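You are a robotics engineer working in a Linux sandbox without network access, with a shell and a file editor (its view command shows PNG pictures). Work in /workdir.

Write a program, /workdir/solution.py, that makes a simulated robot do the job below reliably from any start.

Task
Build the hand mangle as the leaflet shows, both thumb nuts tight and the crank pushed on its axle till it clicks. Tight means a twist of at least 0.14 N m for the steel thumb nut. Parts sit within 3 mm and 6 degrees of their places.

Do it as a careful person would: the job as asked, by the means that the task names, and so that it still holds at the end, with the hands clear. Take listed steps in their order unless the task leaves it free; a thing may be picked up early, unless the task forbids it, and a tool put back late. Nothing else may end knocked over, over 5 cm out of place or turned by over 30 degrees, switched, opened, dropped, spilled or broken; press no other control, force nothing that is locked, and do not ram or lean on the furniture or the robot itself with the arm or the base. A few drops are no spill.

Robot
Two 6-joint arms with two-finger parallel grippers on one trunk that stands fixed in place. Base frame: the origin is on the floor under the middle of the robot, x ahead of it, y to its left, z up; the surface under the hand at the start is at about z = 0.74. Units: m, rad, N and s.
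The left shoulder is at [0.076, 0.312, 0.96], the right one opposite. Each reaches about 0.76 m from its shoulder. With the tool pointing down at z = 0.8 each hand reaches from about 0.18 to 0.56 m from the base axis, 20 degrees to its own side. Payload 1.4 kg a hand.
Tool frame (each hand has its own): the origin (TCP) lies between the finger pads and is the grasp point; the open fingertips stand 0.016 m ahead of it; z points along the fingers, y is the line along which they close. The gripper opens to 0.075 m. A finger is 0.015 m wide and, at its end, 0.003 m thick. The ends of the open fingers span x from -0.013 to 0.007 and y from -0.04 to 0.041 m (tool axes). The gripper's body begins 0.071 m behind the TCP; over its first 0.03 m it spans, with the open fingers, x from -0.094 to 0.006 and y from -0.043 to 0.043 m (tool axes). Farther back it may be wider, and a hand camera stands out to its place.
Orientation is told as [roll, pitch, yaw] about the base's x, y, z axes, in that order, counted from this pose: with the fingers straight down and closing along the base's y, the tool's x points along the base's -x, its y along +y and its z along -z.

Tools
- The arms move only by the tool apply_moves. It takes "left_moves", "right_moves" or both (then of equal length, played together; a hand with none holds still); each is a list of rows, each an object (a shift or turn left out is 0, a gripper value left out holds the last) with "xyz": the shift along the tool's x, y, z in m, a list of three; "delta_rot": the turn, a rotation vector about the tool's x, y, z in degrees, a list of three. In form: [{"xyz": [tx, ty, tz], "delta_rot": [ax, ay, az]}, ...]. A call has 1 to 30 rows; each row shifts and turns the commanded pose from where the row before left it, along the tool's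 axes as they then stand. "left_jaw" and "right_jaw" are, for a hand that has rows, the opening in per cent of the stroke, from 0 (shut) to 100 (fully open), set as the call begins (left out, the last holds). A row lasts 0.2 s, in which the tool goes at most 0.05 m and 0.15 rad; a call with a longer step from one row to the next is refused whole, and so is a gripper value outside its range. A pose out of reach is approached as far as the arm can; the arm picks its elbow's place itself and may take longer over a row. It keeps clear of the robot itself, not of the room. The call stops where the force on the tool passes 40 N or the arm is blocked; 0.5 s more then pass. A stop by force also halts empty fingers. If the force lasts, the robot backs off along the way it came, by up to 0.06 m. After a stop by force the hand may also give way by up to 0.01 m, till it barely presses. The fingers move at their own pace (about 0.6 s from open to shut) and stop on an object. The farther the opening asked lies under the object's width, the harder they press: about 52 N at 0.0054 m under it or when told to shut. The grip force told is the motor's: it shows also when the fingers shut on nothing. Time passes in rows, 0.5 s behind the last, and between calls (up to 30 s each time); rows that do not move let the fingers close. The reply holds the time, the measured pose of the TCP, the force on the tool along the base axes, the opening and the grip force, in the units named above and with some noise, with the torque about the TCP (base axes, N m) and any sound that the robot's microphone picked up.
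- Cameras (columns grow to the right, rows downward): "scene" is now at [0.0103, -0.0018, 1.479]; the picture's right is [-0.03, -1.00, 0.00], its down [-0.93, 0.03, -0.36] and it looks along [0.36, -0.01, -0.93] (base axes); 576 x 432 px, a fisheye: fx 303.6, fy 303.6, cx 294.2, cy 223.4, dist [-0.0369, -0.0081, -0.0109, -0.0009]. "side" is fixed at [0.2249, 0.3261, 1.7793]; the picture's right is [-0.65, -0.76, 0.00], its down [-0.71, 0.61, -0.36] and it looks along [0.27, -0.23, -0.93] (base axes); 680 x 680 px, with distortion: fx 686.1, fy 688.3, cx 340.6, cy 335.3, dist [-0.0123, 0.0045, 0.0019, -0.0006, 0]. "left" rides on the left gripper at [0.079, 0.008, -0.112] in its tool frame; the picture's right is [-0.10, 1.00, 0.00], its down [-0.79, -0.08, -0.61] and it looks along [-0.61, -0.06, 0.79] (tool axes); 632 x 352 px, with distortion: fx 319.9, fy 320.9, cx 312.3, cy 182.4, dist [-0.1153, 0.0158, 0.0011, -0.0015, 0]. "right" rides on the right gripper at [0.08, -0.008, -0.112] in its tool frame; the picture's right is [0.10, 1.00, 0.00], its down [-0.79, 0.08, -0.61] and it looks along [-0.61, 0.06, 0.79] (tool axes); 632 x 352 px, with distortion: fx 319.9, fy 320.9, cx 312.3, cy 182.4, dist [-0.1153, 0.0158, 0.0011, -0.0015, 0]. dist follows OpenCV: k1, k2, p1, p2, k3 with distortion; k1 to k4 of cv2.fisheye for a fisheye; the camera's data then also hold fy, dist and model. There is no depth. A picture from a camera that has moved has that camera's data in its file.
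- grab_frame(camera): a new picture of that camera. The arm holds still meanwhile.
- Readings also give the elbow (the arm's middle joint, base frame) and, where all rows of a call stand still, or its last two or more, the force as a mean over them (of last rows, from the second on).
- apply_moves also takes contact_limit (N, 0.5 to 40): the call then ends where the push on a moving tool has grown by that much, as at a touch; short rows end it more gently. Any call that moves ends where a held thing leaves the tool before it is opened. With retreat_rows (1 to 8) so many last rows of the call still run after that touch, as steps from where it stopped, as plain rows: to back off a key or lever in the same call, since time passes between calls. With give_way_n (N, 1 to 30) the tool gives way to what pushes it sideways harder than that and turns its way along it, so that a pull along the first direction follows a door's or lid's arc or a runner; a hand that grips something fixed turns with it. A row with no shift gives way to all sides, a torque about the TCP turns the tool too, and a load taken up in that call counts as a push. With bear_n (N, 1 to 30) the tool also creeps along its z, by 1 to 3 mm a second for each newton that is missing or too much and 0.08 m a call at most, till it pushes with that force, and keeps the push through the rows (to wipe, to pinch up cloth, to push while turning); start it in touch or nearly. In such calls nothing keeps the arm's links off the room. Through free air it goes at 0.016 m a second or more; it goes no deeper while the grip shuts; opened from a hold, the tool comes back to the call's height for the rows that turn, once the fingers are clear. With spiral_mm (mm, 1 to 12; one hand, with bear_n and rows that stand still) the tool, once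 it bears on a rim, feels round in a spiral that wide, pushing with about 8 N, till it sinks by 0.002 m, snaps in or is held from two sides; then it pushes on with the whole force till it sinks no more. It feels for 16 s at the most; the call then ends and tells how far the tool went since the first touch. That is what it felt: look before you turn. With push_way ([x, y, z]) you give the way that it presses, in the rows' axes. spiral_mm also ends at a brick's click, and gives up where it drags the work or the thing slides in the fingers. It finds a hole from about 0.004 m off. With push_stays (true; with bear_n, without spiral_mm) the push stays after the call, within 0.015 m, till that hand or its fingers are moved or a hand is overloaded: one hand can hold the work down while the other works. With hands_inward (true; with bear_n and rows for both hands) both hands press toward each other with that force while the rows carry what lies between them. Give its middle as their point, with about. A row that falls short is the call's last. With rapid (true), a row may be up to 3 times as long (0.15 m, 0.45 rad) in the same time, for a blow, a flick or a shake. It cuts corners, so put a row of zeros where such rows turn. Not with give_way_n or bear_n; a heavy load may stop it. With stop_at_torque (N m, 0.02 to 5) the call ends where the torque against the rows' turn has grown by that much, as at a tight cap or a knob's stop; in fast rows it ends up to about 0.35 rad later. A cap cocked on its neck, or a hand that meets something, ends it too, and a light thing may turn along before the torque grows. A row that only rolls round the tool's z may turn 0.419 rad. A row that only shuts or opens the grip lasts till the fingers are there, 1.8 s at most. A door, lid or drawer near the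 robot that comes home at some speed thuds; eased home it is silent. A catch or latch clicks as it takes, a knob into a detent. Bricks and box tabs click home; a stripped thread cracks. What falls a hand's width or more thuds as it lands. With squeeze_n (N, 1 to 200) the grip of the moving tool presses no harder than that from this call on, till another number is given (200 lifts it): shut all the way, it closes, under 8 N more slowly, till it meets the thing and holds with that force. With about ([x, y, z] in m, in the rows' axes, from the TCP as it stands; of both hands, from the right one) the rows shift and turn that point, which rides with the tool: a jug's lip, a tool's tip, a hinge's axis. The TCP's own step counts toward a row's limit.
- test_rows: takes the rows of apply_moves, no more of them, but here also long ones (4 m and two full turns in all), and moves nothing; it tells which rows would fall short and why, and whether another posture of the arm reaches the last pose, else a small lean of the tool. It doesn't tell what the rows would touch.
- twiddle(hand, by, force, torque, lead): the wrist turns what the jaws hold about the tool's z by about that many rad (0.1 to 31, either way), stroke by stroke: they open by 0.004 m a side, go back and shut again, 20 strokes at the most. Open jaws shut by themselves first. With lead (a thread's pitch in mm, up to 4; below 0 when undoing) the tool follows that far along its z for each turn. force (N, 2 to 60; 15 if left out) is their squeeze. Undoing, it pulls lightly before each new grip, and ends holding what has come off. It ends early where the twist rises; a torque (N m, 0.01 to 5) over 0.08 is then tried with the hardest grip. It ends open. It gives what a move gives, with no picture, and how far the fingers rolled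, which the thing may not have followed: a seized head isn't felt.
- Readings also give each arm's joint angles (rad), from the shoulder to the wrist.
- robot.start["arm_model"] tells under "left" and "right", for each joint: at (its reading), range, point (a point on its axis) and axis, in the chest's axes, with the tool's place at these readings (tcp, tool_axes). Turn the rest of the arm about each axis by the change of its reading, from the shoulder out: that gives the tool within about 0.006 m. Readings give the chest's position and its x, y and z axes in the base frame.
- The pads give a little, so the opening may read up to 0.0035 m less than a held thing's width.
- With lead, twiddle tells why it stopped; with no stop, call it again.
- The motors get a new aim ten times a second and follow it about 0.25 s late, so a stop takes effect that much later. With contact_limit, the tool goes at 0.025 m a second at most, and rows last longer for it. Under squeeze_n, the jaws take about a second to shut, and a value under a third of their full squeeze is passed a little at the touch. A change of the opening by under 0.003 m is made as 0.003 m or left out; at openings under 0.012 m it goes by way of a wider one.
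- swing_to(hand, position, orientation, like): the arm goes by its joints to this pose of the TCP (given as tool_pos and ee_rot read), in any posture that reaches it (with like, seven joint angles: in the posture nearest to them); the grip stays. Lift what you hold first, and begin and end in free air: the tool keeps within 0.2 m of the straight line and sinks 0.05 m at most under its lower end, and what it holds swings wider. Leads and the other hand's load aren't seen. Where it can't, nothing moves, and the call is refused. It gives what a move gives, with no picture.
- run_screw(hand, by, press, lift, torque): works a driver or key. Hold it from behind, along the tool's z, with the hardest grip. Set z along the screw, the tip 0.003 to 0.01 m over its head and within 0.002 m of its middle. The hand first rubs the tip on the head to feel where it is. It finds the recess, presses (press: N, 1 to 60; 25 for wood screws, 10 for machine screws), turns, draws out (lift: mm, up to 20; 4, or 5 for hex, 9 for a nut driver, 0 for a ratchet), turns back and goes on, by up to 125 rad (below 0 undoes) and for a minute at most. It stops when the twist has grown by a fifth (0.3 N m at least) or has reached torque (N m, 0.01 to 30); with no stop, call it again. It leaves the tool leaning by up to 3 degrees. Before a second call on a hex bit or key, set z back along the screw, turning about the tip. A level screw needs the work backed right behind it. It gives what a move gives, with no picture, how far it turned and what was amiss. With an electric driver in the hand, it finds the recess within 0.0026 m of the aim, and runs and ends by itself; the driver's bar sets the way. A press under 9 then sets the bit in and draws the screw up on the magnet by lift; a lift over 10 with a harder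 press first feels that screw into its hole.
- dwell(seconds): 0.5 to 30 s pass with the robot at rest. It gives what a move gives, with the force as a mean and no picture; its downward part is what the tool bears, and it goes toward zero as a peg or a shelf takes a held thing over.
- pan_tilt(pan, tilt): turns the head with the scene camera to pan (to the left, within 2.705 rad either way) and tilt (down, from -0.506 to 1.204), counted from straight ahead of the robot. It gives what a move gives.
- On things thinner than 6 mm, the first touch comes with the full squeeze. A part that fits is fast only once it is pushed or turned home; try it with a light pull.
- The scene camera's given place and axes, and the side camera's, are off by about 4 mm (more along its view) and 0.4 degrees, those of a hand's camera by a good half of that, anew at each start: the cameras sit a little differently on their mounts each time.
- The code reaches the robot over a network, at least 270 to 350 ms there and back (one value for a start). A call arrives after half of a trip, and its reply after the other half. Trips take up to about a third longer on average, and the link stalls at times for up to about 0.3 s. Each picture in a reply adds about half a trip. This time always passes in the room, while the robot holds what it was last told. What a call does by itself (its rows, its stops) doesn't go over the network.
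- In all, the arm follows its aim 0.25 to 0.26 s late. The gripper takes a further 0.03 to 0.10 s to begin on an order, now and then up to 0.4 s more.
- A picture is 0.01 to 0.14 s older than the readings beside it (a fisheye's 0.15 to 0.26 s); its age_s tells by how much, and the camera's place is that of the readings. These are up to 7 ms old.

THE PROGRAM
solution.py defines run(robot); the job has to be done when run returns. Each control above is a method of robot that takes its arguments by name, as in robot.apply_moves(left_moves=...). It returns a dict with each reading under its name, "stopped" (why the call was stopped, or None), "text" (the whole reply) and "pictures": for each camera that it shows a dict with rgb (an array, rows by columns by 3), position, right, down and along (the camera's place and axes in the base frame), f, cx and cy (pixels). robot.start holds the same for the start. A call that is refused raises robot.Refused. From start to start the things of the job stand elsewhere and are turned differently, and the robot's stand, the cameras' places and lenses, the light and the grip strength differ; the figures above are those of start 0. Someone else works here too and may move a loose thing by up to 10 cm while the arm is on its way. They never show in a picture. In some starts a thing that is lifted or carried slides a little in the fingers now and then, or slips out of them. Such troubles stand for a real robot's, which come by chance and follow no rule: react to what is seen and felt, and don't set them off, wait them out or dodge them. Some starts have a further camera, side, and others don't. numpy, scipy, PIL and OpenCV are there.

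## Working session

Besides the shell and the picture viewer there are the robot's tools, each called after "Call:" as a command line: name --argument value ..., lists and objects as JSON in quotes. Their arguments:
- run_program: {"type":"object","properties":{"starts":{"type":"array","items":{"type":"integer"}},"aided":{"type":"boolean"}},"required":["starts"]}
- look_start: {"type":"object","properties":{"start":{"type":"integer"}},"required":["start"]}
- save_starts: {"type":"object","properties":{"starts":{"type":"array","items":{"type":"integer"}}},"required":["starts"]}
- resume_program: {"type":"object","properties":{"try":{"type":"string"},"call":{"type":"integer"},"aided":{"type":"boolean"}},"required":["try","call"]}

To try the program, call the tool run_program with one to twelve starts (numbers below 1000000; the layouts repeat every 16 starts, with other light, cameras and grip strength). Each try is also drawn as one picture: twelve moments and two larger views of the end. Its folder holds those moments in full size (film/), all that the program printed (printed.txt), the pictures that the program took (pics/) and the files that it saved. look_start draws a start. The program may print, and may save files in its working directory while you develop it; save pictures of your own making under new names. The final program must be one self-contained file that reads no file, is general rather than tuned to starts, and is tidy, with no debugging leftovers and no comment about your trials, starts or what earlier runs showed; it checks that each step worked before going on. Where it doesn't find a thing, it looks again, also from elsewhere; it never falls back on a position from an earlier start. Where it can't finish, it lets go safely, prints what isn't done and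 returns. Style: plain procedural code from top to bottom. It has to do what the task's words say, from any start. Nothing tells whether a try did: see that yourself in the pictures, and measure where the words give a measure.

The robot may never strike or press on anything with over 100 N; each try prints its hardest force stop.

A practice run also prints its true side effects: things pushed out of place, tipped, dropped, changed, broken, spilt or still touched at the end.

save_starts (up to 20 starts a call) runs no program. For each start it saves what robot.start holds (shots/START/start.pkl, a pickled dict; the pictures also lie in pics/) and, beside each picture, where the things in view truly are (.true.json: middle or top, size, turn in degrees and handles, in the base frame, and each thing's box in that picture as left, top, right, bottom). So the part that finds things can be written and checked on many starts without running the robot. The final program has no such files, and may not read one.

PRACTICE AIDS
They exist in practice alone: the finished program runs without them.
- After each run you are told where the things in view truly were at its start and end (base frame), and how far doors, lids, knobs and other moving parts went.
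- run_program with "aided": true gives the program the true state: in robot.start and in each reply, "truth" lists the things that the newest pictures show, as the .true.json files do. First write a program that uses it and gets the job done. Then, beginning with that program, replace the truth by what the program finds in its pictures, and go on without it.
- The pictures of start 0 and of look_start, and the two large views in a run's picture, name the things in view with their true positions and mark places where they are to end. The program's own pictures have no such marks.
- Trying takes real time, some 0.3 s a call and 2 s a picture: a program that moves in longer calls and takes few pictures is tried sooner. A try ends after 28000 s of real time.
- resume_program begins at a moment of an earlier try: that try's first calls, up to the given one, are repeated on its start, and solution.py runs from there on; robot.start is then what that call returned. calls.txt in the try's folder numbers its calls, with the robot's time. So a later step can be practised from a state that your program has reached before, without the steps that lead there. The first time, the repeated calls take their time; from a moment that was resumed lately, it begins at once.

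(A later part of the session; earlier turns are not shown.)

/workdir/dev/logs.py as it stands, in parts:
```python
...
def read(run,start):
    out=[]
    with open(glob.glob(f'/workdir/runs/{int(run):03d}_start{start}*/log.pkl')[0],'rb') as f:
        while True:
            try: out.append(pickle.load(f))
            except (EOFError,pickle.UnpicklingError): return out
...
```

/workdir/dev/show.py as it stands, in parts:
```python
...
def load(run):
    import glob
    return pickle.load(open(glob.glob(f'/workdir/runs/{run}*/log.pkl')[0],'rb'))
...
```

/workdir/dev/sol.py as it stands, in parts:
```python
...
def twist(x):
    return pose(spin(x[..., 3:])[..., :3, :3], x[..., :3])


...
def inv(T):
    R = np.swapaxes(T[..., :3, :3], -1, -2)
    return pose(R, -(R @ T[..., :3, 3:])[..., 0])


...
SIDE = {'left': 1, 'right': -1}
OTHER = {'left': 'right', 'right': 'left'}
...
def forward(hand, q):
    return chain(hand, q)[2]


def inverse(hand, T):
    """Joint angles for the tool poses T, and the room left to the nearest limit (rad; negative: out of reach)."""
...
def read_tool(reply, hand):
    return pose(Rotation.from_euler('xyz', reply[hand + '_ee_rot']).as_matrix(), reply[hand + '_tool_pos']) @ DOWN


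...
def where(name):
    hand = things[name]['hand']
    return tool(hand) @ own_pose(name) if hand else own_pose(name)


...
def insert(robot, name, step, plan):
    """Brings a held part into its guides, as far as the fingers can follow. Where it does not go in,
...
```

```bash
cd /workdir/dev; cat > /tmp/a.py <<'E'
import sys; sys.path.insert(0,'/workdir/dev')
import logs,sol,numpy as np
from sol import *
np.set_printoptions(precision=3,suppress=True,linewidth=200)
L=logs.read(17,24)
prev=None
for r in L:
    if r['kind']=='move':
        if r['call'] in (220,255,256,272,273,274):
            print('---',r['call'],r['name']); print(r['reply']['text'][:900])
            h='left'
            if 'left_moves' in r['rows']:
                T=forward(h,prev['aims'][h])
                for row in r['rows']['left_moves']:
                    T=T@twist(np.r_[row['xyz'],np.radians(row['delta_rot'])]); print(row,inverse(h,T)[0],T[:3,3])
        prev=r
E
python3 /tmp/a.py | cut -c1-230
```

```text
--- 220 apply_moves
time: 586.5
left_tool_pos: [0.2995, 0.5205, 1.0082]
left_ee_rot: [-0.004, -0.3, 0.604]
left_contact_force: [-0.4, -0.2, -1.9]
left_torque: [0.04, 0.02, -0.02]
left_opening: 0.0583
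left_gripper_force: 0.0
left_joint angles: [-0.749, 0.101, 0.0, 1.599, 1.147, 1.524, -0.14]
left_elbow: [0.094, 0.332, 1.223]
right_tool_pos: [0.3766, -0.224, 0.8073]
right_ee_rot: [0.023, -0.433, -0.164]
right_contact_force: [1.1, 0.2, -1.4]
right_torque: [0.0, -0.02, 0.01]
right_opening: 0.0414
right_gripper_force: 0.0
right_joint angles: [0.264, 0.241, 0.0, 2.32, 0.175, 1.726, 0.391]
right_elbow: [0.1401, -0.2779, 1.2161]
left joints allow a turn about the tool's z of: [1.92, -2.269]
chest position: [-0.0, 0.0, 0.96]
chest axes: [[1.0, 0.0, 0.0], [0.0, 1.0, 0.0], [0.0, 0.0, 1.0]]
head pan, tilt: [0.0, 1.098]
{'xyz': [0.0039, -0.0026, -0.013], 'delta_rot': [-0.23, 0.23, -0.12]} [-0.238  0.314  2.106  0.601  1.544 -0.316] [0.345 0.379 0.823]
{'xyz': [-0.0006, 0.0176, -0.0233], 'delta_rot': [-0.73, -0.9, -4.3]} [-0.298  0.265  2.061  0.678  1.544 -0.3  ] [0.344 0.396 0.846]
{'xyz': [-0.0059, 0.0205, -0.021], 'delta_rot': [-0.93, -1.33, -4.89]} [-0.361  0.24   1.995  0.743  1.543 -0.276] [0.347 0.416 0.868]
{'xyz': [-0.0064, 0.0162, -0.0213], 'delta_rot': [0.38, -1.71, -4.78]} [-0.422  0.216  1.93   0.808  1.518 -0.252] [0.349 0.432 0.891]
{'xyz': [-0.0046, 0.0194, -0.0224], 'delta_rot': [-1.02, -1.37, -4.69]} [-0.484  0.191  1.866  0.873  1.518 -0.229] [0.346 0.452 0.913]
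{'xyz': [-0.0038, 0.0189, -0.0228], 'delta_rot': [-1.06, -1.36, -4.62]} [-0.544  0.167  1.803  0.936  1.517 -0.206] [0.34  0.47  0.936]
{'xyz': [-0.003, 0.0186, -0.0232], 'delta_rot': [-1.11, -1.37, -4.58]} [-0.605  0.143  1.74   0.999  1.517 -0.184] [0.331 0.486 0.96 ]
{'xyz': [-0.0023, 0.0181, -0.0235], 'delta_rot': [-1.14, -1.37, -4.53]} [-0.665  0.119  1.677  1.062  1.516 -0.161] [0.32  0.502 0.983]
{'xyz': [-0.0014, 0.0178, -0.0239], 'delta_rot': [-1.2, -1.38, -4.51]} [-0.725  0.095  1.614  1.124  1.516 -0.138] [0.307 0.515 1.006]
{'xyz': [-0.0007, 0.0088, -0.012], 'delta_rot': [-0.61, -0.7, -2.25]} [-0.755  0.084  1.582  1.156  1.515 -0.127] [0.3   0.521 1.018]
{'xyz': [-0.0, -0.0, -0.0], 'delta_rot': [-0.0, -0.0, -0.0]} [-0.755  0.084  1.582  1.156  1.515 -0.127] [0.3   0.521 1.018]
--- 255 apply_moves
time: 671.1
left_tool_pos: [0.3393, 0.1802, 0.8568]
left_ee_rot: [-0.256, -0.942, -1.428]
left_contact_force: [0.3, -0.4, 1.6]
left_torque: [0.04, 0.05, 0.0]
left_opening: 0.0583
left_gripper_force: 0.1
left_joint angles: [0.033, 0.37, 0.0, 2.063, 0.904, 0.618, -1.625]
left_elbow: [0.1747, 0.2958, 1.206]
right_tool_pos: [0.427, -0.0229, 0.8302]
right_ee_rot: [-0.05, 0.145, 1.426]
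right_contact_force: [-2.1, -0.7, -0.8]
right_torque: [-0.09, -0.01, -0.03]
right_opening: 0.0552
right_gripper_force: 54.2
right_joint angles: [0.752, 1.131, 0.0, 0.721, 1.372, 1.7, -0.672]
right_elbow: [0.2488, -0.123, 1.072]
left joints allow a turn about the tool's z of: [0.349, -3.84]
chest position: [-0.0, 0.0, 0.96]
chest axes: [[1.0, 0.0, 0.0], [0.0, 1.0, 0.0], [0.0, 0.0, 1.0]]
head pan, tilt: [0.0, 1.098]
{'xyz': [0.0044, -0.0107, 0.0222], 'delta_rot': [2.48, 2.82, 4.72]} [-0.726  0.13   1.614  1.131  1.489 -0.186] [0.308 0.513 0.995]
{'xyz': [0.0011, -0.0161, 0.0097], 'delta_rot': [3.28, 0.75, 5.96]} [-0.689  0.142  1.636  1.119  1.445 -0.256] [0.318 0.5   0.986]
{'xyz': [0.0, -0.0159, 0.0102], 'delta_rot': [3.33, 0.62, 5.95]} [-0.652  0.154  1.657  1.108  1.401 -0.327] [0.327 0.486 0.977]
{'xyz': [-0.0008, -0.0156, 0.0109], 'delta_rot': [3.37, 0.47, 5.94]} [-0.614  0.166  1.68   1.096  1.357 -0.399] [0.335 0.471 0.968]
{'xyz': [-0.0018, -0.0153, 0.0115], 'delta_rot': [3.42, 0.33, 5.91]} [-0.576  0.178  1.702  1.084  1.313 -0.471] [0.343 0.456 0.959]
{'xyz': [-0.0027, -0.0149, 0.0121], 'delta_rot': [3.47, 0.18, 5.9]} [-0.537  0.19   1.724  1.072  1.268 -0.543] [0.35  0.44  0.951]
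{'xyz': [-0.0035, -0.0144, 0.0128], 'delta_rot': [3.5, 0.01, 5.87]} [-0.498  0.202  1.747  1.059  1.222 -0.616] [0.356 0.424 0.942]
{'xyz': [-0.0042, -0.0139, 0.0134], 'delta_rot': [3.54, -0.15, 5.85]} [-0.459  0.215  1.77   1.047  1.176 -0.691] [0.361 0.406 0.934]
{'xyz': [-0.0049, -0.0134, 0.014], 'delta_rot': [3.56, -0.33, 5.82]} [-0.419  0.227  1.793  1.034  1.13  -0.766] [0.366 0.389 0.926]
{'xyz': [-0.0055, -0.0129, 0.0146], 'delta_rot': [3.59, -0.52, 5.79]} [-0.379  0.24   1.816  1.021  1.083 -0.841] [0.369 0.371 0.918]
{'xyz': [-0.006, -0.0124, 0.0152], 'delta_rot': [3.59, -0.71, 5.76]} [-0.339  0.252  1.84   1.008  1.036 -0.918] [0.372 0.352 0.91 ]
{'xyz': [-0.0066, -0.0117, 0.0158], 'delta_rot': [3.61, -0.92, 5.73]} [-0.298  0.266  1.864  0.996  0.987 -0.996] [0.373 0.332 0.902]
{'xyz': [-0.0069, -0.0113, 0.0165], 'delta_rot': [3.59, -1.13, 5.69]} [-0.256  0.278  1.889  0.982  0.939 -1.075] [0.373 0.313 0.895]
{'xyz': [-0.0073, -0.0106, 0.017], 'delta_rot': [3.57, -1.36, 5.65]} [-0.213  0.292  1.913  0.969  0.889 -1.155] [0.372 0.292 0.888]
{'xyz': [-0.0076, -0.0102, 0.0175], 'delta_rot': [3.52, -1.6, 5.61]} [-0.17   0.305  1.939  0.955  0.839 -1.236] [0.37  0.272 0.882]
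{'xyz': [-0.0078, -0.0096, 0.0181], 'delta_rot': [3.47, -1.84, 5.57]} [-0.126  0.319  1.964  0.941  0.787 -1.319] [0.367 0.251 0.876]
{'xyz': [-0.0079, -0.0093, 0.0186], 'delta_rot': [3.39, -2.09, 5.52]} [-0.081  0.333  1.99   0.927  0.735 -1.404] [0.362 0.23  0.87 ]
{'xyz': [-0.0081, -0.0088, 0.0191], 'delta_rot': [3.28, -2.36, 5.49]} [-0.036  0.348  2.017  0.912  0.682 -1.49 ] [0.356 0.209 0.865]
{'xyz': [-0.0082, -0.0085, 0.0196], 'delta_rot': [3.15, -2.62, 5.44]} [ 0.011  0.362  2.044  0.897  0.627 -1.578] [0.348 0.188 0.861]
{'xyz': [-0.0041, -0.0039, 0.01], 'delta_rot': [1.51, -1.4, 2.69]} [ 0.035  0.37   2.058  0.89   0.599 -1.623] [0.344 0.177 0.859]
{'xyz': [0.0, 0.0, -0.0], 'delta_rot': [0.0, -0.0, -0.0]} [ 0.035  0.37   2.058  0.89   0.599 -1.623] [0.344 0.177 0.859]
--- 256 apply_moves
time: 673.3
left_tool_pos: [0.339, 0.1798, 0.8553]
left_ee_rot: [-0.248, -0.95, -1.44]
left_contact_force: [-1.0, -0.3, 0.3]
left_mean force: [-0.17, -0.11, 0.82]
left_torque: [0.06, 0.03, 0.03]
left_opening: 0.0
left_gripper_force: 40.1
left_joint angles: [0.033, 0.374, 0.0, 2.066, 0.901, 0.613, -1.637]
left_elbow: [0.1759, 0.2959, 1.206]
right_tool_pos: [0.4271, -0.0228, 0.8302]
right_ee_rot: [-0.05, 0.145, 1.426]
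right_contact_force: [-2.8, -1.7, -1.8]
right_mean force: [-1.58, -1.54, -0.77]
right_torque: [-0.07, 0.02, -0.02]
right_opening: 0.0552
right_gripper_force: 54.7
right_joint angles: [0.752, 1.131, 0.0, 0.721, 1.372, 1.7, -0.672]
right_elbow: [0.2488, -0.123, 1.072]
left joints allow a turn about the tool's z of: [0.349, -3.84]
chest position: [-0.0, 0.0, 0.96]
chest axes: [[1.0, 0.0, 0.0], [0.0, 1.0, 0.0], [0.0, 0.0, 1.0]]
head pan, tilt: [0.0, 1.098]
{'xyz': [0.0, 0.0, 0.0], 'delta_rot': [0.0, 0.0, 0.0]} [ 0.035  0.37   2.058  0.89   0.599 -1.623] [0.344 0.177 0.859]
{'xyz': [0.0, 0.0, 0.0], 'delta_rot': [0.0, 0.0, 0.0]} [ 0.035  0.37   2.058  0.89   0.599 -1.623] [0.344 0.177 0.859]
{'xyz': [0.0, 0.0, 0.0], 'delta_rot': [0.0, 0.0, 0.0]} [ 0.035  0.37   2.058  0.89   0.599 -1.623] [0.344 0.177 0.859]
{'xyz': [0.0, 0.0, 0.0], 'delta_rot': [0.0, 0.0, 0.0]} [ 0.035  0.37   2.058  0.89   0.599 -1.623] [0.344 0.177 0.859]
--- 272 apply_moves
time: 706.7
left_tool_pos: [0.3377, 0.1792, 0.8541]
left_ee_rot: [-0.258, -0.951, -1.435]
left_contact_force: [-0.7, 0.3, 2.1]
left_torque: [0.05, 0.01, -0.01]
left_opening: 0.0
left_gripper_force: 40.0
left_joint angles: [0.035, 0.377, 0.0, 2.068, 0.901, 0.611, -1.639]
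left_elbow: [0.177, 0.296, 1.2051]
right_tool_pos: [0.2978, -0.5205, 1.0074]
right_ee_rot: [0.002, -0.291, -0.6]
right_contact_force: [2.0, -1.9, 0.8]
right_torque: [-0.05, 0.0, 0.0]
right_opening: 0.0623
right_gripper_force: 0.0
right_joint angles: [-0.752, 0.105, 0.0, 1.597, 1.154, 1.525, -0.145]
right_elbow: [0.0949, -0.3319, 1.223]
right joints allow a turn about the tool's z of: [2.269, -1.92]
chest position: [-0.0, 0.0, 0.96]
chest axes: [[1.0, 0.0, 0.0], [0.0, 1.0, 0.0], [0.0, 0.0, 1.0]]
head pan, tilt: [0.0, 1.098]
--- 273 apply_moves
time: 713.7
left_tool_pos: [0.4314, 0.1902, 0.8786]
left_ee_rot: [-0.052, -0.114, 1.486]
left_contact_force: [-1.8, 1.0, 0.7]
left_torque: [-0.02, 0.01, -0.03]
left_opening: 0.0
left_gripper_force: 39.8
left_joint angles: [0.227, 0.436, 0.0, 1.684, 0.984, 1.691, 1.707]
left_elbow: [0.188, 0.27, 1.1989]
right_tool_pos: [0.2976, -0.5204, 1.0072]
right_ee_rot: [0.005, -0.291, -0.602]
right_contact_force: [0.8, -1.1, 1.4]
right_torque: [-0.03, 0.05, 0.03]
right_opening: 0.0623
right_gripper_force: 0.2
right_joint angles: [-0.752, 0.103, 0.0, 1.599, 1.152, 1.524, -0.145]
right_elbow: [0.0939, -0.3318, 1.2231]
left joints allow a turn about the tool's z of: [3.84, -0.175]
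chest position: [-0.0, 0.0, 0.96]
chest axes: [[1.0, 0.0, 0.0], [0.0, 1.0, 0.0], [0.0, 0.0, 1.0]]
head pan, tilt: [0.0, 1.098]
{'xyz': [0.0019, -0.003, -0.0044], 'delta_rot': [0.32, 2.57, -3.26]} [ 0.039  0.362  2.042  0.916  0.644 -1.566] [0.341 0.182 0.86 ]
{'xyz': [0.0023, -0.0028, -0.0024], 'delta_rot': [-0.16, 2.42, -6.56]} [ 0.046  0.362  2.026  0.923  0.685 -1.44 ] [0.338 0.186 0.86 ]
{'xyz': [0.002, -0.0025, -0.0025], 'delta_rot': [-0.5, 2.36, -6.57]} [ 0.054  0.361  2.011  0.929  0.725 -1.313] [0.336 0.189 0.861]
{'xyz': [0.0016, -0.0021, -0.0027], 'delta_rot': [-0.81, 2.28, -6.56]} [ 0.061  0.361  1.995  0.937  0.767 -1.187] [0.334 0.192 0.862]
{'xyz': [0.0013, -0.0019, -0.0026], 'delta_rot': [-1.12, 2.13, -6.57]} [ 0.068  0.36   1.98   0.943  0.807 -1.061] [0.332 0.194 0.864]
{'xyz': [0.0008, -0.0017, -0.0027], 'delta_rot': [-1.4, 1.96, -6.57]} [ 0.076  0.36   1.964  0.95   0.848 -0.934] [0.33  0.196 0.867]
{'xyz': [0.0003, -0.0015, -0.0027], 'delta_rot': [-1.65, 1.75, -6.57]} [ 0.083  0.359  1.949  0.957  0.889 -0.808] [0.329 0.197 0.869]
{'xyz': [-0.0001, -0.0014, -0.0027], 'delta_rot': [-1.87, 1.5, -6.57]} [ 0.09   0.359  1.933  0.964  0.93  -0.682] [0.329 0.198 0.872]
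{'xyz': [-0.0006, -0.0014, -0.0026], 'delta_rot': [-2.05, 1.23, -6.57]} [ 0.098  0.358  1.918  0.97   0.971 -0.556] [0.329 0.199 0.875]
{'xyz': [-0.001, -0.0013, -0.0025], 'delta_rot': [-2.2, 0.94, -6.58]} [ 0.105  0.358  1.902  0.977  1.012 -0.43 ] [0.329 0.199 0.878]
{'xyz': [-0.0016, -0.0014, -0.0025], 'delta_rot': [-2.31, 0.62, -6.57]} [ 0.112  0.357  1.887  0.984  1.053 -0.304] [0.33  0.198 0.881]
{'xyz': [-0.002, -0.0016, -0.0024], 'delta_rot': [-2.36, 0.31, -6.58]} [ 0.12   0.357  1.871  0.99   1.093 -0.178] [0.332 0.197 0.884]
{'xyz': [-0.0024, -0.0017, -0.0023], 'delta_rot': [-2.38, -0.01, -6.58]} [ 0.127  0.356  1.856  0.997  1.134 -0.053] [0.334 0.196 0.887]
{'xyz': [-0.0029, -0.002, -0.0023], 'delta_rot': [-2.35, -0.34, -6.59]} [0.134 0.355 1.84  1.004 1.175 0.072] [0.337 0.195 0.89 ]
{'xyz': [-0.0034, -0.0022, -0.0021], 'delta_rot': [-2.28, -0.65, -6.58]} [0.141 0.355 1.825 1.011 1.215 0.197] [0.341 0.193 0.892]
{'xyz': [-0.0036, -0.0026, -0.0021], 'delta_rot': [-2.17, -0.95, -6.59]} [0.149 0.354 1.81  1.018 1.256 0.322] [0.345 0.192 0.894]
{'xyz': [-0.0041, -0.0029, -0.002], 'delta_rot': [-2.02, -1.23, -6.59]} [0.156 0.354 1.794 1.024 1.296 0.447] [0.349 0.19  0.897]
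{'xyz': [-0.0043, -0.0034, -0.0019], 'delta_rot': [-1.83, -1.48, -6.59]} [0.163 0.353 1.779 1.031 1.336 0.571] [0.355 0.189 0.899]
{'xyz': [-0.0046, -0.0038, -0.002], 'delta_rot': [-1.61, -1.71, -6.59]} [0.17  0.353 1.764 1.038 1.377 0.695] [0.36  0.188 0.901]
{'xyz': [-0.0048, -0.0043, -0.0019], 'delta_rot': [-1.37, -1.91, -6.59]} [0.178 0.352 1.748 1.044 1.417 0.819] [0.367 0.187 0.902]
{'xyz': [-0.005, -0.0048, -0.0019], 'delta_rot': [-1.1, -2.06, -6.6]} [0.185 0.352 1.733 1.051 1.457 0.942] [0.374 0.186 0.904]
{'xyz': [-0.005, -0.0053, -0.002], 'delta_rot': [-0.83, -2.19, -6.61]} [0.192 0.351 1.718 1.057 1.497 1.066] [0.381 0.186 0.906]
{'xyz': [-0.0051, -0.0059, -0.002], 'delta_rot': [-0.53, -2.26, -6.6]} [0.199 0.351 1.703 1.064 1.536 1.189] [0.389 0.186 0.908]
{'xyz': [-0.0051, -0.0064, -0.0022], 'delta_rot': [-0.23, -2.31, -6.6]} [0.206 0.35  1.688 1.071 1.576 1.311] [0.397 0.187 0.91 ]
{'xyz': [-0.0049, -0.007, -0.0022], 'delta_rot': [0.07, -2.32, -6.61]} [0.213 0.35  1.673 1.077 1.616 1.433] [0.405 0.188 0.913]
{'xyz': [-0.0049, -0.0075, -0.0024], 'delta_rot': [0.37, -2.28, -6.61]} [0.22  0.349 1.658 1.084 1.655 1.555] [0.414 0.19  0.916]
{'xyz': [-0.0046, -0.0081, -0.0025], 'delta_rot': [0.65, -2.21, -6.61]} [0.227 0.349 1.643 1.09  1.695 1.677] [0.423 0.193 0.919]
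{'xyz': [0.0022, -0.0152, 0.0201], 'delta_rot': [0.7, -0.85, -2.83]} [0.23  0.409 1.637 1.027 1.711 1.728] [0.439 0.191 0.9  ]
{'xyz': [0.0027, -0.0052, 0.0134], 'delta_rot': [-0.0, 0.0, 0.0]} [0.23  0.445 1.637 0.99  1.711 1.728] [0.446 0.189 0.887]
{'xyz': [0.0, -0.0, -0.0], 'delta_rot': [-0.0, 0.0, 0.0]} [0.23  0.445 1.637 0.99  1.711 1.728] [0.446 0.189 0.887]
--- 274 apply_moves
time: 716.6
left_tool_pos: [0.4335, 0.1934, 0.8581]
left_ee_rot: [-0.054, -0.126, 1.491]
left_contact_force: [-0.5, -0.7, 0.7]
left_torque: [-0.04, 0.03, 0.03]
left_opening: 0.0299
left_gripper_force: 0.0
left_joint angles: [0.223, 0.466, 0.0, 1.726, 0.915, 1.702, 1.707]
left_elbow: [0.1949, 0.269, 1.1958]
right_tool_pos: [0.2974, -0.5203, 1.0071]
right_ee_rot: [0.005, -0.291, -0.602]
right_contact_force: [1.6, -0.9, 0.9]
right_torque: [-0.03, 0.06, 0.0]
right_opening: 0.0623
right_gripper_force: 0.1
right_joint angles: [-0.754, 0.103, 0.0, 1.599, 1.152, 1.524, -0.145]
right_elbow: [0.0939, -0.3318, 1.2231]
left joints allow a turn about the tool's z of: [3.84, -0.349]
chest position: [-0.0, 0.0, 0.96]
chest axes: [[1.0, 0.0, 0.0], [0.0, 1.0, 0.0], [0.0, 0.0, 1.0]]
head pan, tilt: [0.0, 1.098]
{'xyz': [0.0004, 0.0052, 0.0032], 'delta_rot': [-1.3, -0.22, 0.09]} [0.232 0.452 1.641 1.003 1.712 1.731] [0.441 0.19  0.883]
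{'xyz': [0.0009, -0.0021, -0.0011], 'delta_rot': [0.03, -0.0, -0.11]} [0.234 0.458 1.627 1.01  1.712 1.735] [0.443 0.189 0.884]
{'xyz': [-0.004, 0.0059, 0.0098], 'delta_rot': [-0.83, -0.34, 0.72]} [0.224 0.461 1.661 0.987 1.715 1.715] [0.438 0.194 0.875]
{'xyz': [-0.0007, 0.0001, 0.0032], 'delta_rot': [0.03, -0.19, 0.01]} [0.223 0.464 1.669 0.976 1.718 1.713] [0.438 0.195 0.872]
{'xyz': [-0.0006, 0.0002, 0.0031], 'delta_rot': [0.03, -0.19, 0.01]} [0.222 0.467 1.677 0.965 1.722 1.712] [0.438 0.196 0.869]
{'xyz': [-0.0001, 0.0002, 0.003], 'delta_rot': [-0.0, -0.0, -0.0]} [0.22  0.47  1.684 0.954 1.722 1.71 ] [0.438 0.197 0.866]
{'xyz': [-0.0001, 0.0002, 0.003], 'delta_rot': [-0.0, -0.01, -0.0]} [0.219 0.474 1.692 0.943 1.722 1.709] [0.438 0.197 0.863]
{'xyz': [-0.0001, 0.0002, 0.003], 'delta_rot': [0.0, -0.0, -0.0]} [0.218 0.477 1.699 0.932 1.722 1.708] [0.438 0.198 0.86 ]
{'xyz': [-0.0001, 0.0002, 0.003], 'delta_rot': [0.0, -0.01, -0.0]} [0.216 0.481 1.706 0.921 1.722 1.706] [0.438 0.198 0.857]
{'xyz': [-0.0, 0.0, -0.0], 'delta_rot': [0.0, 0.0, -0.0]} [0.216 0.481 1.706 0.921 1.722 1.706] [0.438 0.198 0.857]
```

```bash
cd /workdir/dev; cat > /tmp/a.py <<'E'
import sys; sys.path.insert(0,'/workdir/dev')
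import logs,sol,numpy as np,pickle
from sol import *
np.set_printoptions(precision=2,suppress=True,linewidth=200)
out=[]
for s in (16,17,18,19,20,21,22,24,26,27,29,30):
    L=logs.read(17,s);prev=None
    for r in L:
        if r['kind']!='move': continue
        R=r['reply']
        if r['name']=='apply_moves' and prev:
            for k,rows in r['rows'].items():
                h=k[:-6]
                T=forward(h,r['aims'][h]);qs=[r['aims'][h]]
                for row in rows[::-1]:
                    T=T@inv(twist(np.r_[row['xyz'],np.radians(row['delta_rot'])]));qs.append(inverse(h,T)[0])
                out.append(dict(s=s,call=r['call'],h=h,qs=np.array(qs[::-1]),q=inverse(h,read_tool(R,h))[0],oq=inverse(OTHER[h],read_tool(R,OTHER[h]))[0],stopped=R['stopped'],short='out of reach' in R['text'],opt=r['options'],rows=np.array([np.r_[x['xyz'],x['delta_rot']] for x in rows]),dt=r['time']-prev['time'],grip=R[h+'_gripper_force'],o=R[h+'_opening']))
        if r['name']=='swing_to': out.append(dict(s=s,call=r['call'],h=r['options']['hand'],swing=True))
        prev=r
    del L
pickle.dump(out,open('/tmp/calls.pkl','wb'))
E
python3 /tmp/a.py; cat > /tmp/b.py <<'E'
import sys; sys.path.insert(0,'/workdir/dev')
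import sol,numpy as np,pickle
from sol import *
np.set_printoptions(precision=2,suppress=True,linewidth=200)
C=pickle.load(open('/tmp/calls.pkl','rb'))
U=np.array([[7,18,16,14,12,11],[-6,-15,-12,-11,-12,-11]])*1e-3
for s in (16,17,18,19,20,21,22,24,26,27,29,30):
  for h in SIDE:
    line=''
    for c in C:
        if c['s']!=s or c['h']!=h: continue
        if c.get('swing'): line+=' S';continue
        if c['stopped'] or c['short'] or len(c['rows'])<9 or 'stop_at_torque' in c['opt']: continue
        qs=c['qs'];d=qs[-1]-qs[-6];mono=(np.diff(qs[-6:],axis=0)*d>=-1e-6).all(0)&(np.abs(d)>.012)
        ex=(c['q']-qs[-1]-U[(d>0).astype(int),np.arange(6)])*1e3
        c['ex']=np.where(mono,ex,np.nan)
        if mono.sum()>=3:
            v=np.sqrt(np.nanmean(c['ex']**2))
            line+=f" {c['call']}:{v:.0f}" if v>11 else '.'
    print(s,h,line[:900])
E
python3 /tmp/b.py
```

```text
16 left ........................................................................ 470:18 471:28............. 584:45 588:41 589:44 592:41 593:41..... 630:15............. 811:38 812:19.................... S.
16 right ........................................................................... 301:14........................................................ S............. 865:14 871:14 878:15 884:14 890:15 897:13 903:14 909:15 916:14 922:15 928:15..... S.... 1080:14
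17 left ............... 207:14 211:16 212:15 213:15 216:16 217:18 218:15..... 346:12. 350:32 354:43 355:42 356:40 359:46 360:42 363:42.................. 570:17....................... 658:11......................... 742:12.....
17 right .......... 83:13.......... 260:12 264:13........... S S S..... S S 524:15 S. S................................. 671:18........................
18 left ......... 249:12 250:14 289:13. 292:14 293:12. 302:19 303:21 304:19 307:23 308:21 309:18 312:19 313:18 325:13 329:11 330:14.. 362:14. 366:30 370:25 371:25 372:36 375:25 376:16 377:22 380:34 381:36 382:24 385:31 386:24 387:25 393:24 394:25 395:27 398:23 399:30 400:16 403:29 404:18 405:22 408:34 409:17 410:23 416:23 417:17 418:26 421:21 422:20 423:22 426:28 427:20 428:19 431:22 432:29 433:22 439:20 440:19 441:24 444:24 445:21 446:26 449:27 450:22 451:30 454:26 455:26 456:18 462:20 463:26 464:17 467:20 468:31 469:26 472:27 473:24 474:27 477:20 478:25 479:21 485:23 486:22 487:25 490:19 491:33 492:27 495:25 496:22 497:23 500:22 501:28 502:23 508:20 509:31 510:17 513:20 514:20 515:16 518:22 519:20 520:29 523:17 524:17 525:18 531:20 532:14 533:23 536:28 537:19 538:24 541:31 542:14 543:20 546:26 547:24 548:24. 566:23. 597:14. 602:13... 610:14 617:14 619:20 620:17 621:14 624:13 647:14 648:13.... 
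18 right ..... 43:14.... 68:12................. 137:12.. 163:16......... S..... 218:16.......................... 729:13................... 945:16 947:15 949:12 951:12 953:14 955:13.. 967:14 969:13 975:12. 981:15... 995:12 997:14 999:12 1001:12 1003:16 1005:12. 1011:13. 1019:11... 1033:11.... 1050:17.. 1054:14 1068:14 1070:11 1072:16 1074:17. 1080:11.......... 1118:19 1120:11 1122:14 1124:19 1126:16 1128:13 1132:16 1134:12. 1142:11 1148:12... 1160:12. 1168:11. 1179:14 1194:11 1202:14 1204:16 1206:13 1208:13 1210:15.. 1219:13......... 1255:16 1257:13 1259:12 1261:12 1263:13 1265:13 1269:15..... 1291:11.... 1307:11. 1311:13 1313:15 1315:13............ 1359:18 1361:13 1363:12 1365:12 1367:13 1369:12 1373:12.... 1391:15
19 left ........................................................
19 right .........................................................................
20 left .......
20 right ......... 74:12......
21 left .............................. 353:13... 363:15 364:15....... 477:43 478:41 479:42 482:42 483:41..... S...... 539:21.. 574:15............ S............................
21 right ......................... 163:15 164:29.................................... 547:14 549:16... 588:13 615:17 616:14 618:14. 647:11 662:21 665:30 667:20. 673:20 687:19 689:20 695:21 697:32 699:23 703:18 705:21 709:14 711:20 713:21 725:31 728:22 733:32 736:24 745:17 746:18 775:24
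22 left .................. 251:13... 261:25 262:16 263:17 266:19 267:17........ 374:42 378:47 379:42.... 418:19............ 618:19...... 717:15 723:16 730:12 736:17 742:15 749:13 755:15 761:15 768:16 774:18 S. 791:17 797:16.......... S....
22 right ... 37:12........................................................... 701:27...... 878:16 885:15 893:16 899:16 905:15 912:16 919:15 925:16 932:15 938:15 944:14 S... S.
24 left ..................... 128:15...... 274:21 276:19 277:16 278:24 281:36 286:32 287:32 288:25 292:32 293:23 296:26 297:37 298:23 301:20 302:33 303:27 309:25 310:25 311:22 314:30 315:26 316:22 319:33 320:28 321:27 324:26 325:34 326:31 332:33 333:26 334:29 337:23 338:34 339:25 342:30 343:29 344:27 347:33 348:40 349:29 355:36 356:32 357:35 360:28 361:29 362:32 365:31 366:32 367:26 370:37 371:29 372:32 378:39 379:40 380:49 383:32 384:30 385:33 388:44 389:27 390:33 393:20 394:35 395:31 401:42 402:36 403:37 406:33 407:28 408:30 411:32 412:38 413:32 419:18 421:24 429:32 431:28 432:33 433:24 467:12 470:11 480:12 503:14.. 553:14 579:15 658:17 661:20 662:23 663:21 670:41 671:40 672:40 675:42 676:42 677:42 680:40 681:42 682:42 685:43 686:42 687:40 701:11 702:21 704:16 706:19 713:16 714:21 716:16 717:20 718:23 773:30 822:36 848:26 878:12 892:12 893:13 895:15 896:13 897:14 900:79 S............ 947:21.. 
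24 right ......... 88:12... 137:13............. S......... 484:14 485:13 486:11..........................
26 left ........... 167:13. 180:12..
26 right .................. S.................
27 left ............ 174:12......
27 right .....................................................
29 left .......... 82:16 98:30 109:35 111:36 112:33 113:30 120:27 122:25 123:24 124:29 130:25 141:31
29 right ...... S. S.
30 left ........................ 258:13 262:19 263:18 264:23..... 400:19... 463:22.............. 566:14..... 615:20 643:13 669:12 680:12... 707:13..... 724:16..... 790:14.................................
30 right ....... 101:12................. 326:12....................... 888:13 908:13 909:12....... 935:13 936:13 937:18 940:25 941:20 942:21 945:19 946:24 947:22 955:30 956:25 957:30........... 1044:26.... 1097:12............ 1152:18.
```

```bash
cd /workdir/dev; cat >> /tmp/b.py <<'E'
print()
for c in C:
    if 'ex' not in c or np.isfinite(c['ex']).sum()<3: continue
    empty=c['grip']<3 or c['o']<.002
    v=np.sqrt(np.nanmean(c['ex']**2))
    if empty and v>15.5 and not (c['s']==18 and c['h']=='right' and c['call']>900):
        T=forward(c['h'],c['q']);To=forward(OTHER[c['h']],c['oq'])
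        print(c['s'],c['call'],c['h'][0],c['q'],np.round(c['ex']),'p',(T[:3,3]*1e3).round(),'other',(To[:3,3]*1e3).round())
E
python3 /tmp/b.py | sed -n '/^$/,$p' | cut -c1-200 | sed 's/\. / /g; s/  */ /g' | head -90
```

```text
17 570 l [0.2 1.09 0.74 0.83 1.55 0.06] [ -5 -17 29 -16 nan -3.] p [625 178 844.] other [ 301 -523 1009.]
17 671 r [ 0.16 0.93 0.87 0.91 1.36 -0.26] [ 0 -24 30 -18 2 2.] p [ 594 -189 884.] other [ 300 521 1006.]
18 163 r [ 0.29 0.27 2.88 -0.77 2.39 0.65] [ -5 nan 4 28 -13 nan] p [ 347 -322 797.] other [ 298 521 1014.]
18 218 r [-0.3 1.11 0.75 1.23 1.6 0.85] [ nan -18 22 nan 1 nan] p [ 538 -418 823.] other [ 298 521 1016.]
18 566 l [-0.33 -0.16 2.75 0.38 0.49 -1.36] [-13 nan -1 20 nan -40.] p [273 240 856.] other [ 300 -519 1012.]
18 619 l [-0.12 0.13 2.65 0.37 1.55 0.36] [ nan -31 13 0 nan nan] p [215 299 775.] other [ 300 -521 1013.]
18 620 l [-0.13 0.13 2.63 0.39 1.54 0.35] [ nan -28 8 5 nan nan] p [219 301 777.] other [ 300 -521 1013.]
18 668 l [ 1.1 0.55 2.01 -0.13 2.35 0.71] [ 12 17 6 -25 16 -18.] p [353 -65 832.] other [ 471 -214 912.]
18 723 l [-0.01 0.85 1.5 0.98 1.54 -0.09] [ nan -31 10 -6 nan nan] p [408 304 776.] other [ 300 -520 1014.]
18 725 l [-0.01 0.85 1.5 0.97 1.54 -0.08] [ nan -27 10 -6 nan nan] p [408 302 775.] other [ 300 -520 1014.]
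18 749 l [-0.06 0.93 1.43 1.04 0.49 0.3 ] [ 5 -16 19 -22 nan 12.] p [441 170 862.] other [ 301 -520 1008.]
18 751 l [-0.04 0.92 1.41 1.03 0.49 0.28] [ 6 -21 23 -19 nan 10.] p [441 161 866.] other [ 301 -520 1008.]
18 805 l [ 0.29 0.56 1.41 0.63 0.75 -0.87] [ 14 -17 -13 16 25 -10.] p [504 62 947.] other [406 -64 969.]
18 855 l [-0.74 0.09 1.56 1.18 1.53 -0.13] [ 10 -29 -16 18 nan 4.] p [ 299 519 1021.] other [426 -25 952.]
18 863 l [ 0.32 0.56 1.43 0.6 0.74 -0.85] [ 24 -17 6 -8 29 2.] p [500 51 947.] other [405 -68 955.]
18 896 l [ 0.67 0.11 2.59 0.06 0.95 -0.85] [12 nan 8 11 25 nan] p [226 80 804.] other [ 296 -520 1006.]
18 990 l [0.19 1.11 0.69 0.87 1.51 0.12] [ 4 -24 28 -16 nan 1.] p [626 177 849.] other [ 298 -520 1011.]
21 164 r [-0.43 0.55 2.57 -0.08 0.79 1.67] [-25 -34 nan 39 nan -7.] p [ 342 -265 780.] other [ 297 517 1010.]
21 549 r [ 0.22 0.31 2.76 -1.15 1.04 0.2 ] [16 nan nan nan 2 22.] p [ 395 -131 858.] other [ 302 518 1012.]
21 615 r [ 0.37 -0.14 2.61 0.65 1.5 -1.01] [ 17 -24 4 22 -16 10.] p [ 222 -266 823.] other [ 301 522 1010.]
21 662 r [ 0.19 0.81 1.26 0.64 1.32 -0.3 ] [ 19 -3 -20 16 -33 23.] p [ 562 -172 846.] other [ 299 520 1009.]
21 665 r [ 0.86 0.32 1.79 0.93 1.04 -1.36] [ nan nan -41 nan -33 -1.] p [260 3 897.] other [ 299 520 1010.]
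21 667 r [-0.75 0.12 1.59 1.16 1.52 -0.13] [ 5 33 -19 27 -13 6.] p [ 301 -518 1004.] other [ 299 521 1010.]
21 673 r [-0.74 0.11 1.6 1.15 1.53 -0.14] [ 5 33 nan nan nan 2.] p [ 300 -520 1006.] other [ 302 522 1011.]
21 687 r [ 0.2 0.79 1.23 1.16 1.52 -0.58] [ 21 6 -31 nan nan 9.] p [ 465 -234 855.] other [ 301 519 1010.]
21 689 r [-0.74 0.11 1.59 1.15 1.54 -0.13] [ 10 32 -20 nan nan 8.] p [ 301 -520 1008.] other [ 301 520 1010.]
21 695 r [-0.12 0.13 2.22 0.86 1.54 -0.55] [ 22 nan -15 30 nan 13.] p [ 276 -343 856.] other [ 299 522 1008.]
21 697 r [0.33 0.96 0.97 0.73 1.5 0.07] [ 16 5 -56 34 nan 27.] p [ 583 -103 851.] other [ 299 522 1008.]
21 699 r [-0.75 0.11 1.58 1.15 1.54 -0.14] [ 10 34 -23 30 nan 6.] p [ 301 -523 1009.] other [ 299 522 1008.]
21 703 r [-0.29 0.55 1.63 1 1.49 0.65] [ 19 9 nan 16 -30 1.] p [ 405 -363 857.] other [ 301 518 1010.]
21 705 r [-0.75 0.11 1.6 1.15 1.52 -0.14] [ 8 32 -23 30 -13 8.] p [ 300 -520 1006.] other [ 301 517 1010.]
21 711 r [-0.23 0.93 1.02 0.76 1.34 -0.31] [ 17 10 -23 23 -25 22.] p [ 596 -398 851.] other [ 303 523 1010.]
21 713 r [-0.74 0.1 1.57 1.16 1.53 -0.13] [ 11 28 -24 33 -11 8.] p [ 303 -522 1015.] other [ 302 523 1010.]
21 725 r [0.53 0.39 1.26 1.24 1.48 0.04] [ 0 10 -58 38 nan 2.] p [ 386 -89 1001.] other [ 302 520 1009.]
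21 728 r [-0.75 0.11 1.59 1.16 1.53 -0.15] [ 7 35 -23 25 nan 6.] p [ 298 -521 1006.] other [ 301 520 1008.]
21 733 r [0.55 0.4 1.26 1.24 1.48 0.04] [ -0 12 -59 40 nan 0.] p [382 -85 999.] other [ 303 524 1011.]
21 736 r [-0.74 0.11 1.59 1.16 1.53 -0.14] [ 9 36 -27 29 nan 8.] p [ 300 -520 1007.] other [ 303 523 1011.]
21 745 r [0.21 0.48 1.87 0.77 1.5 0.28] [ 23 -6 -12 24 nan 11.] p [ 368 -210 823.] other [333 380 770.]
21 746 r [0.2 0.55 1.88 0.7 1.5 0.28] [ nan -8 -15 26 nan nan] p [ 370 -214 799.] other [333 380 770.]
21 775 r [-0.74 0.11 1.58 1.15 1.54 -0.14] [ 11 34 -25 29 nan 5.] p [ 303 -524 1011.] other [ 302 525 1013.]
22 723 l [0.41 0.68 1.11 1.43 1.78 1.75] [ nan -7 3 -8 nan -30.] p [450 123 925.] other [ 300 -519 1010.]
22 736 l [0.41 0.68 1.12 1.42 1.78 1.75] [ nan -14 10 -9 nan -27.] p [450 123 925.] other [ 299 -519 1010.]
22 768 l [0.41 0.69 1.11 1.42 1.78 1.75] [ nan -8 -1 -3 nan -30.] p [451 123 922.] other [ 300 -519 1011.]
22 774 l [0.41 0.68 1.12 1.41 1.78 1.75] [ nan -11 8 -11 nan -32.] p [450 124 920.] other [ 300 -519 1012.]
22 791 l [0.41 0.68 1.12 1.41 1.78 1.75] [ nan -4 -4 -1 nan -33.] p [449 121 921.] other [ 300 -519 1012.]
22 797 l [0.41 0.68 1.13 1.4 1.78 1.76] [ nan -9 1 -6 nan -31.] p [450 121 922.] other [ 300 -519 1012.]
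22 878 r [ 0.6 0.56 1.29 1.32 1.31 -1.66] [nan 6 -7 -4 nan 29.] p [396 -70 928.] other [ 298 522 1012.]
22 893 r [ 0.6 0.55 1.31 1.31 1.31 -1.66] [nan 5 -5 -5 nan 30.] p [395 -70 926.] other [ 297 522 1012.]
22 899 r [ 0.6 0.56 1.3 1.32 1.31 -1.67] [nan 6 -6 -4 nan 31.] p [396 -69 925.] other [ 297 522 1013.]
22 912 r [ 0.6 0.56 1.31 1.31 1.31 -1.66] [nan 5 -5 -5 nan 32.] p [396 -70 924.] other [ 297 521 1013.]
22 925 r [ 0.6 0.56 1.31 1.31 1.31 -1.66] [nan 2 -2 -4 nan 31.] p [396 -71 923.] other [ 297 521 1014.]
24 274 l [0.22 0.47 1.72 0.92 1.7 1.71] [ nan 1 30 -20 nan nan] p [434 193 858.] other [ 297 -520 1007.]
24 276 l [0.21 0.51 1.78 0.82 1.7 1.7 ] [ nan 4 28 -19 nan nan] p [433 198 829.] other [ 297 -520 1007.]
24 277 l [0.21 0.51 1.77 0.83 1.7 1.69] [ nan 8 21 -14 nan nan] p [434 199 830.] other [ 297 -520 1007.]
24 278 l [0.2 0.5 1.78 0.81 1.7 1.69] [ nan 2 33 -25 nan nan] p [434 201 831.] other [ 297 -520 1007.]
24 429 l [0.35 0.92 1.08 1.32 2.2 1.89] [ 4 nan 48 -39 nan -15.] p [503 206 840.] other [ 296 -517 1010.]
24 431 l [0.31 0.88 1.19 1.21 2.21 1.87] [ 7 nan 44 -32 nan -5.] p [508 223 832.] other [ 296 -518 1010.]
24 432 l [0.31 0.88 1.19 1.2 2.21 1.85] [ 4 nan 49 -41 nan -13.] p [508 226 832.] other [ 296 -518 1010.]
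24 433 l [0.31 0.88 1.18 1.21 2.21 1.87] [ 7 nan 38 -26 nan -4.] p [508 223 832.] other [ 296 -518 1010.]
24 658 l [-0 0.81 1.4 1.07 1.58 -0.1 ] [nan 1 28 nan nan -6.] p [427 306 814.] other [ 298 -518 1005.]
24 661 l [-0.01 0.84 1.52 0.9 1.57 -0.1 ] [ nan 4 27 -21 nan nan] p [419 306 771.] other [ 298 -519 1005.]
24 662 l [-0.01 0.84 1.53 0.9 1.56 -0.09] [ nan 4 30 -25 nan nan] p [418 305 770.] other [ 298 -519 1005.]
24 663 l [-0.01 0.84 1.52 0.9 1.56 -0.09] [ nan 4 29 -22 nan nan] p [418 306 770.] other [ 298 -519 1006.]
24 702 l [-0.05 0.95 1.4 1.02 0.49 0.21] [ 2 35 8 14 nan -29.] p [445 169 854.] other [ 299 -518 1009.]
24 704 l [-0.04 0.92 1.41 0.99 0.5 0.24] [ 4 24 21 1 nan -16.] p [447 165 859.] other [ 299 -518 1009.]
24 706 l [-0.05 0.93 1.41 1 0.48 0.24] [ 2 26 27 -9 nan -19.] p [447 166 861.] other [ 299 -518 1009.]
24 713 l [0.32 0.08 2.36 0.63 1.52 0.33] [ 1 -5 30 -15 -14 -12.] p [263 208 833.] other [ 298 -518 1009.]
24 714 l [0.33 0.17 2.4 0.52 1.53 0.33] [ nan 8 28 -21 nan nan] p [261 208 806.] other [ 298 -518 1009.]
24 716 l [0.33 0.27 2.42 0.4 1.52 0.33] [ nan 12 21 -15 nan nan] p [261 207 778.] other [ 298 -517 1009.]
24 717 l [0.33 0.27 2.43 0.39 1.52 0.33] [ nan 15 24 -20 nan nan] p [262 208 778.] other [ 297 -518 1009.]
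24 718 l [0.33 0.27 2.43 0.39 1.53 0.33] [ nan 18 29 -21 nan nan] p [261 209 777.] other [ 297 -517 1009.]
29 82 l [-0.26 0.67 1.62 0.77 1.6 -0.27] [ nan -25 -9 4 nan nan] p [425 416 806.] other [ 301 -520 995.]
29 98 l [-0.27 0.67 1.62 0.77 1.59 -0.28] [ nan -47 -21 11 nan nan] p [427 418 807.] other [ 301 -519 1003.]
29 109 l [-0.17 0.18 2.61 -0.41 1.48 -0.13] [ nan -52 -17 27 nan nan] p [399 349 807.] other [ 302 -521 1004.]
29 111 l [-0.15 0.33 2.56 -0.51 1.5 -0.12] [ nan -54 -17 28 nan nan] p [418 348 786.] other [ 302 -521 1004.]
29 112 l [-0.16 0.33 2.56 -0.53 1.49 -0.13] [ nan -54 -11 12 nan nan] p [419 350 787.] other [ 302 -521 1004.]
29 113 l [-0.16 0.33 2.55 -0.51 1.49 -0.13] [ nan -45 -17 16 nan nan] p [419 350 785.] other [ 302 -521 1004.]
29 120 l [-0.45 0.27 2.69 -0.71 1.24 -0.31] [-15 -48 -19 25 -24 15.] p [392 415 803.] other [ 302 -521 1004.]
29 122 l [-0.41 0.42 2.62 -0.8 1.28 -0.29] [-11 -44 -16 15 nan nan] p [415 415 784.] other [ 302 -521 1004.]
29 123 l [-0.42 0.42 2.62 -0.79 1.28 -0.29] [-12 -41 -18 13 nan nan] p [414 416 783.] other [ 302 -521 1004.]
29 124 l [-0.41 0.41 2.62 -0.78 1.28 -0.29] [ -9 -49 -19 22 nan nan] p [414 416 784.] other [ 302 -521 1004.]
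29 130 l [-0.13 0.41 1.94 0.54 1.58 -0.15] [-18 -45 nan nan -12 -9.] p [416 353 828.] other [ 302 -522 1004.]
29 141 l [-0.76 0.09 1.58 1.16 1.5 -0.15] [-35 -10 -34 15 -46 nan] p [ 299 523 1016.] other [ 303 -522 1004.]
```

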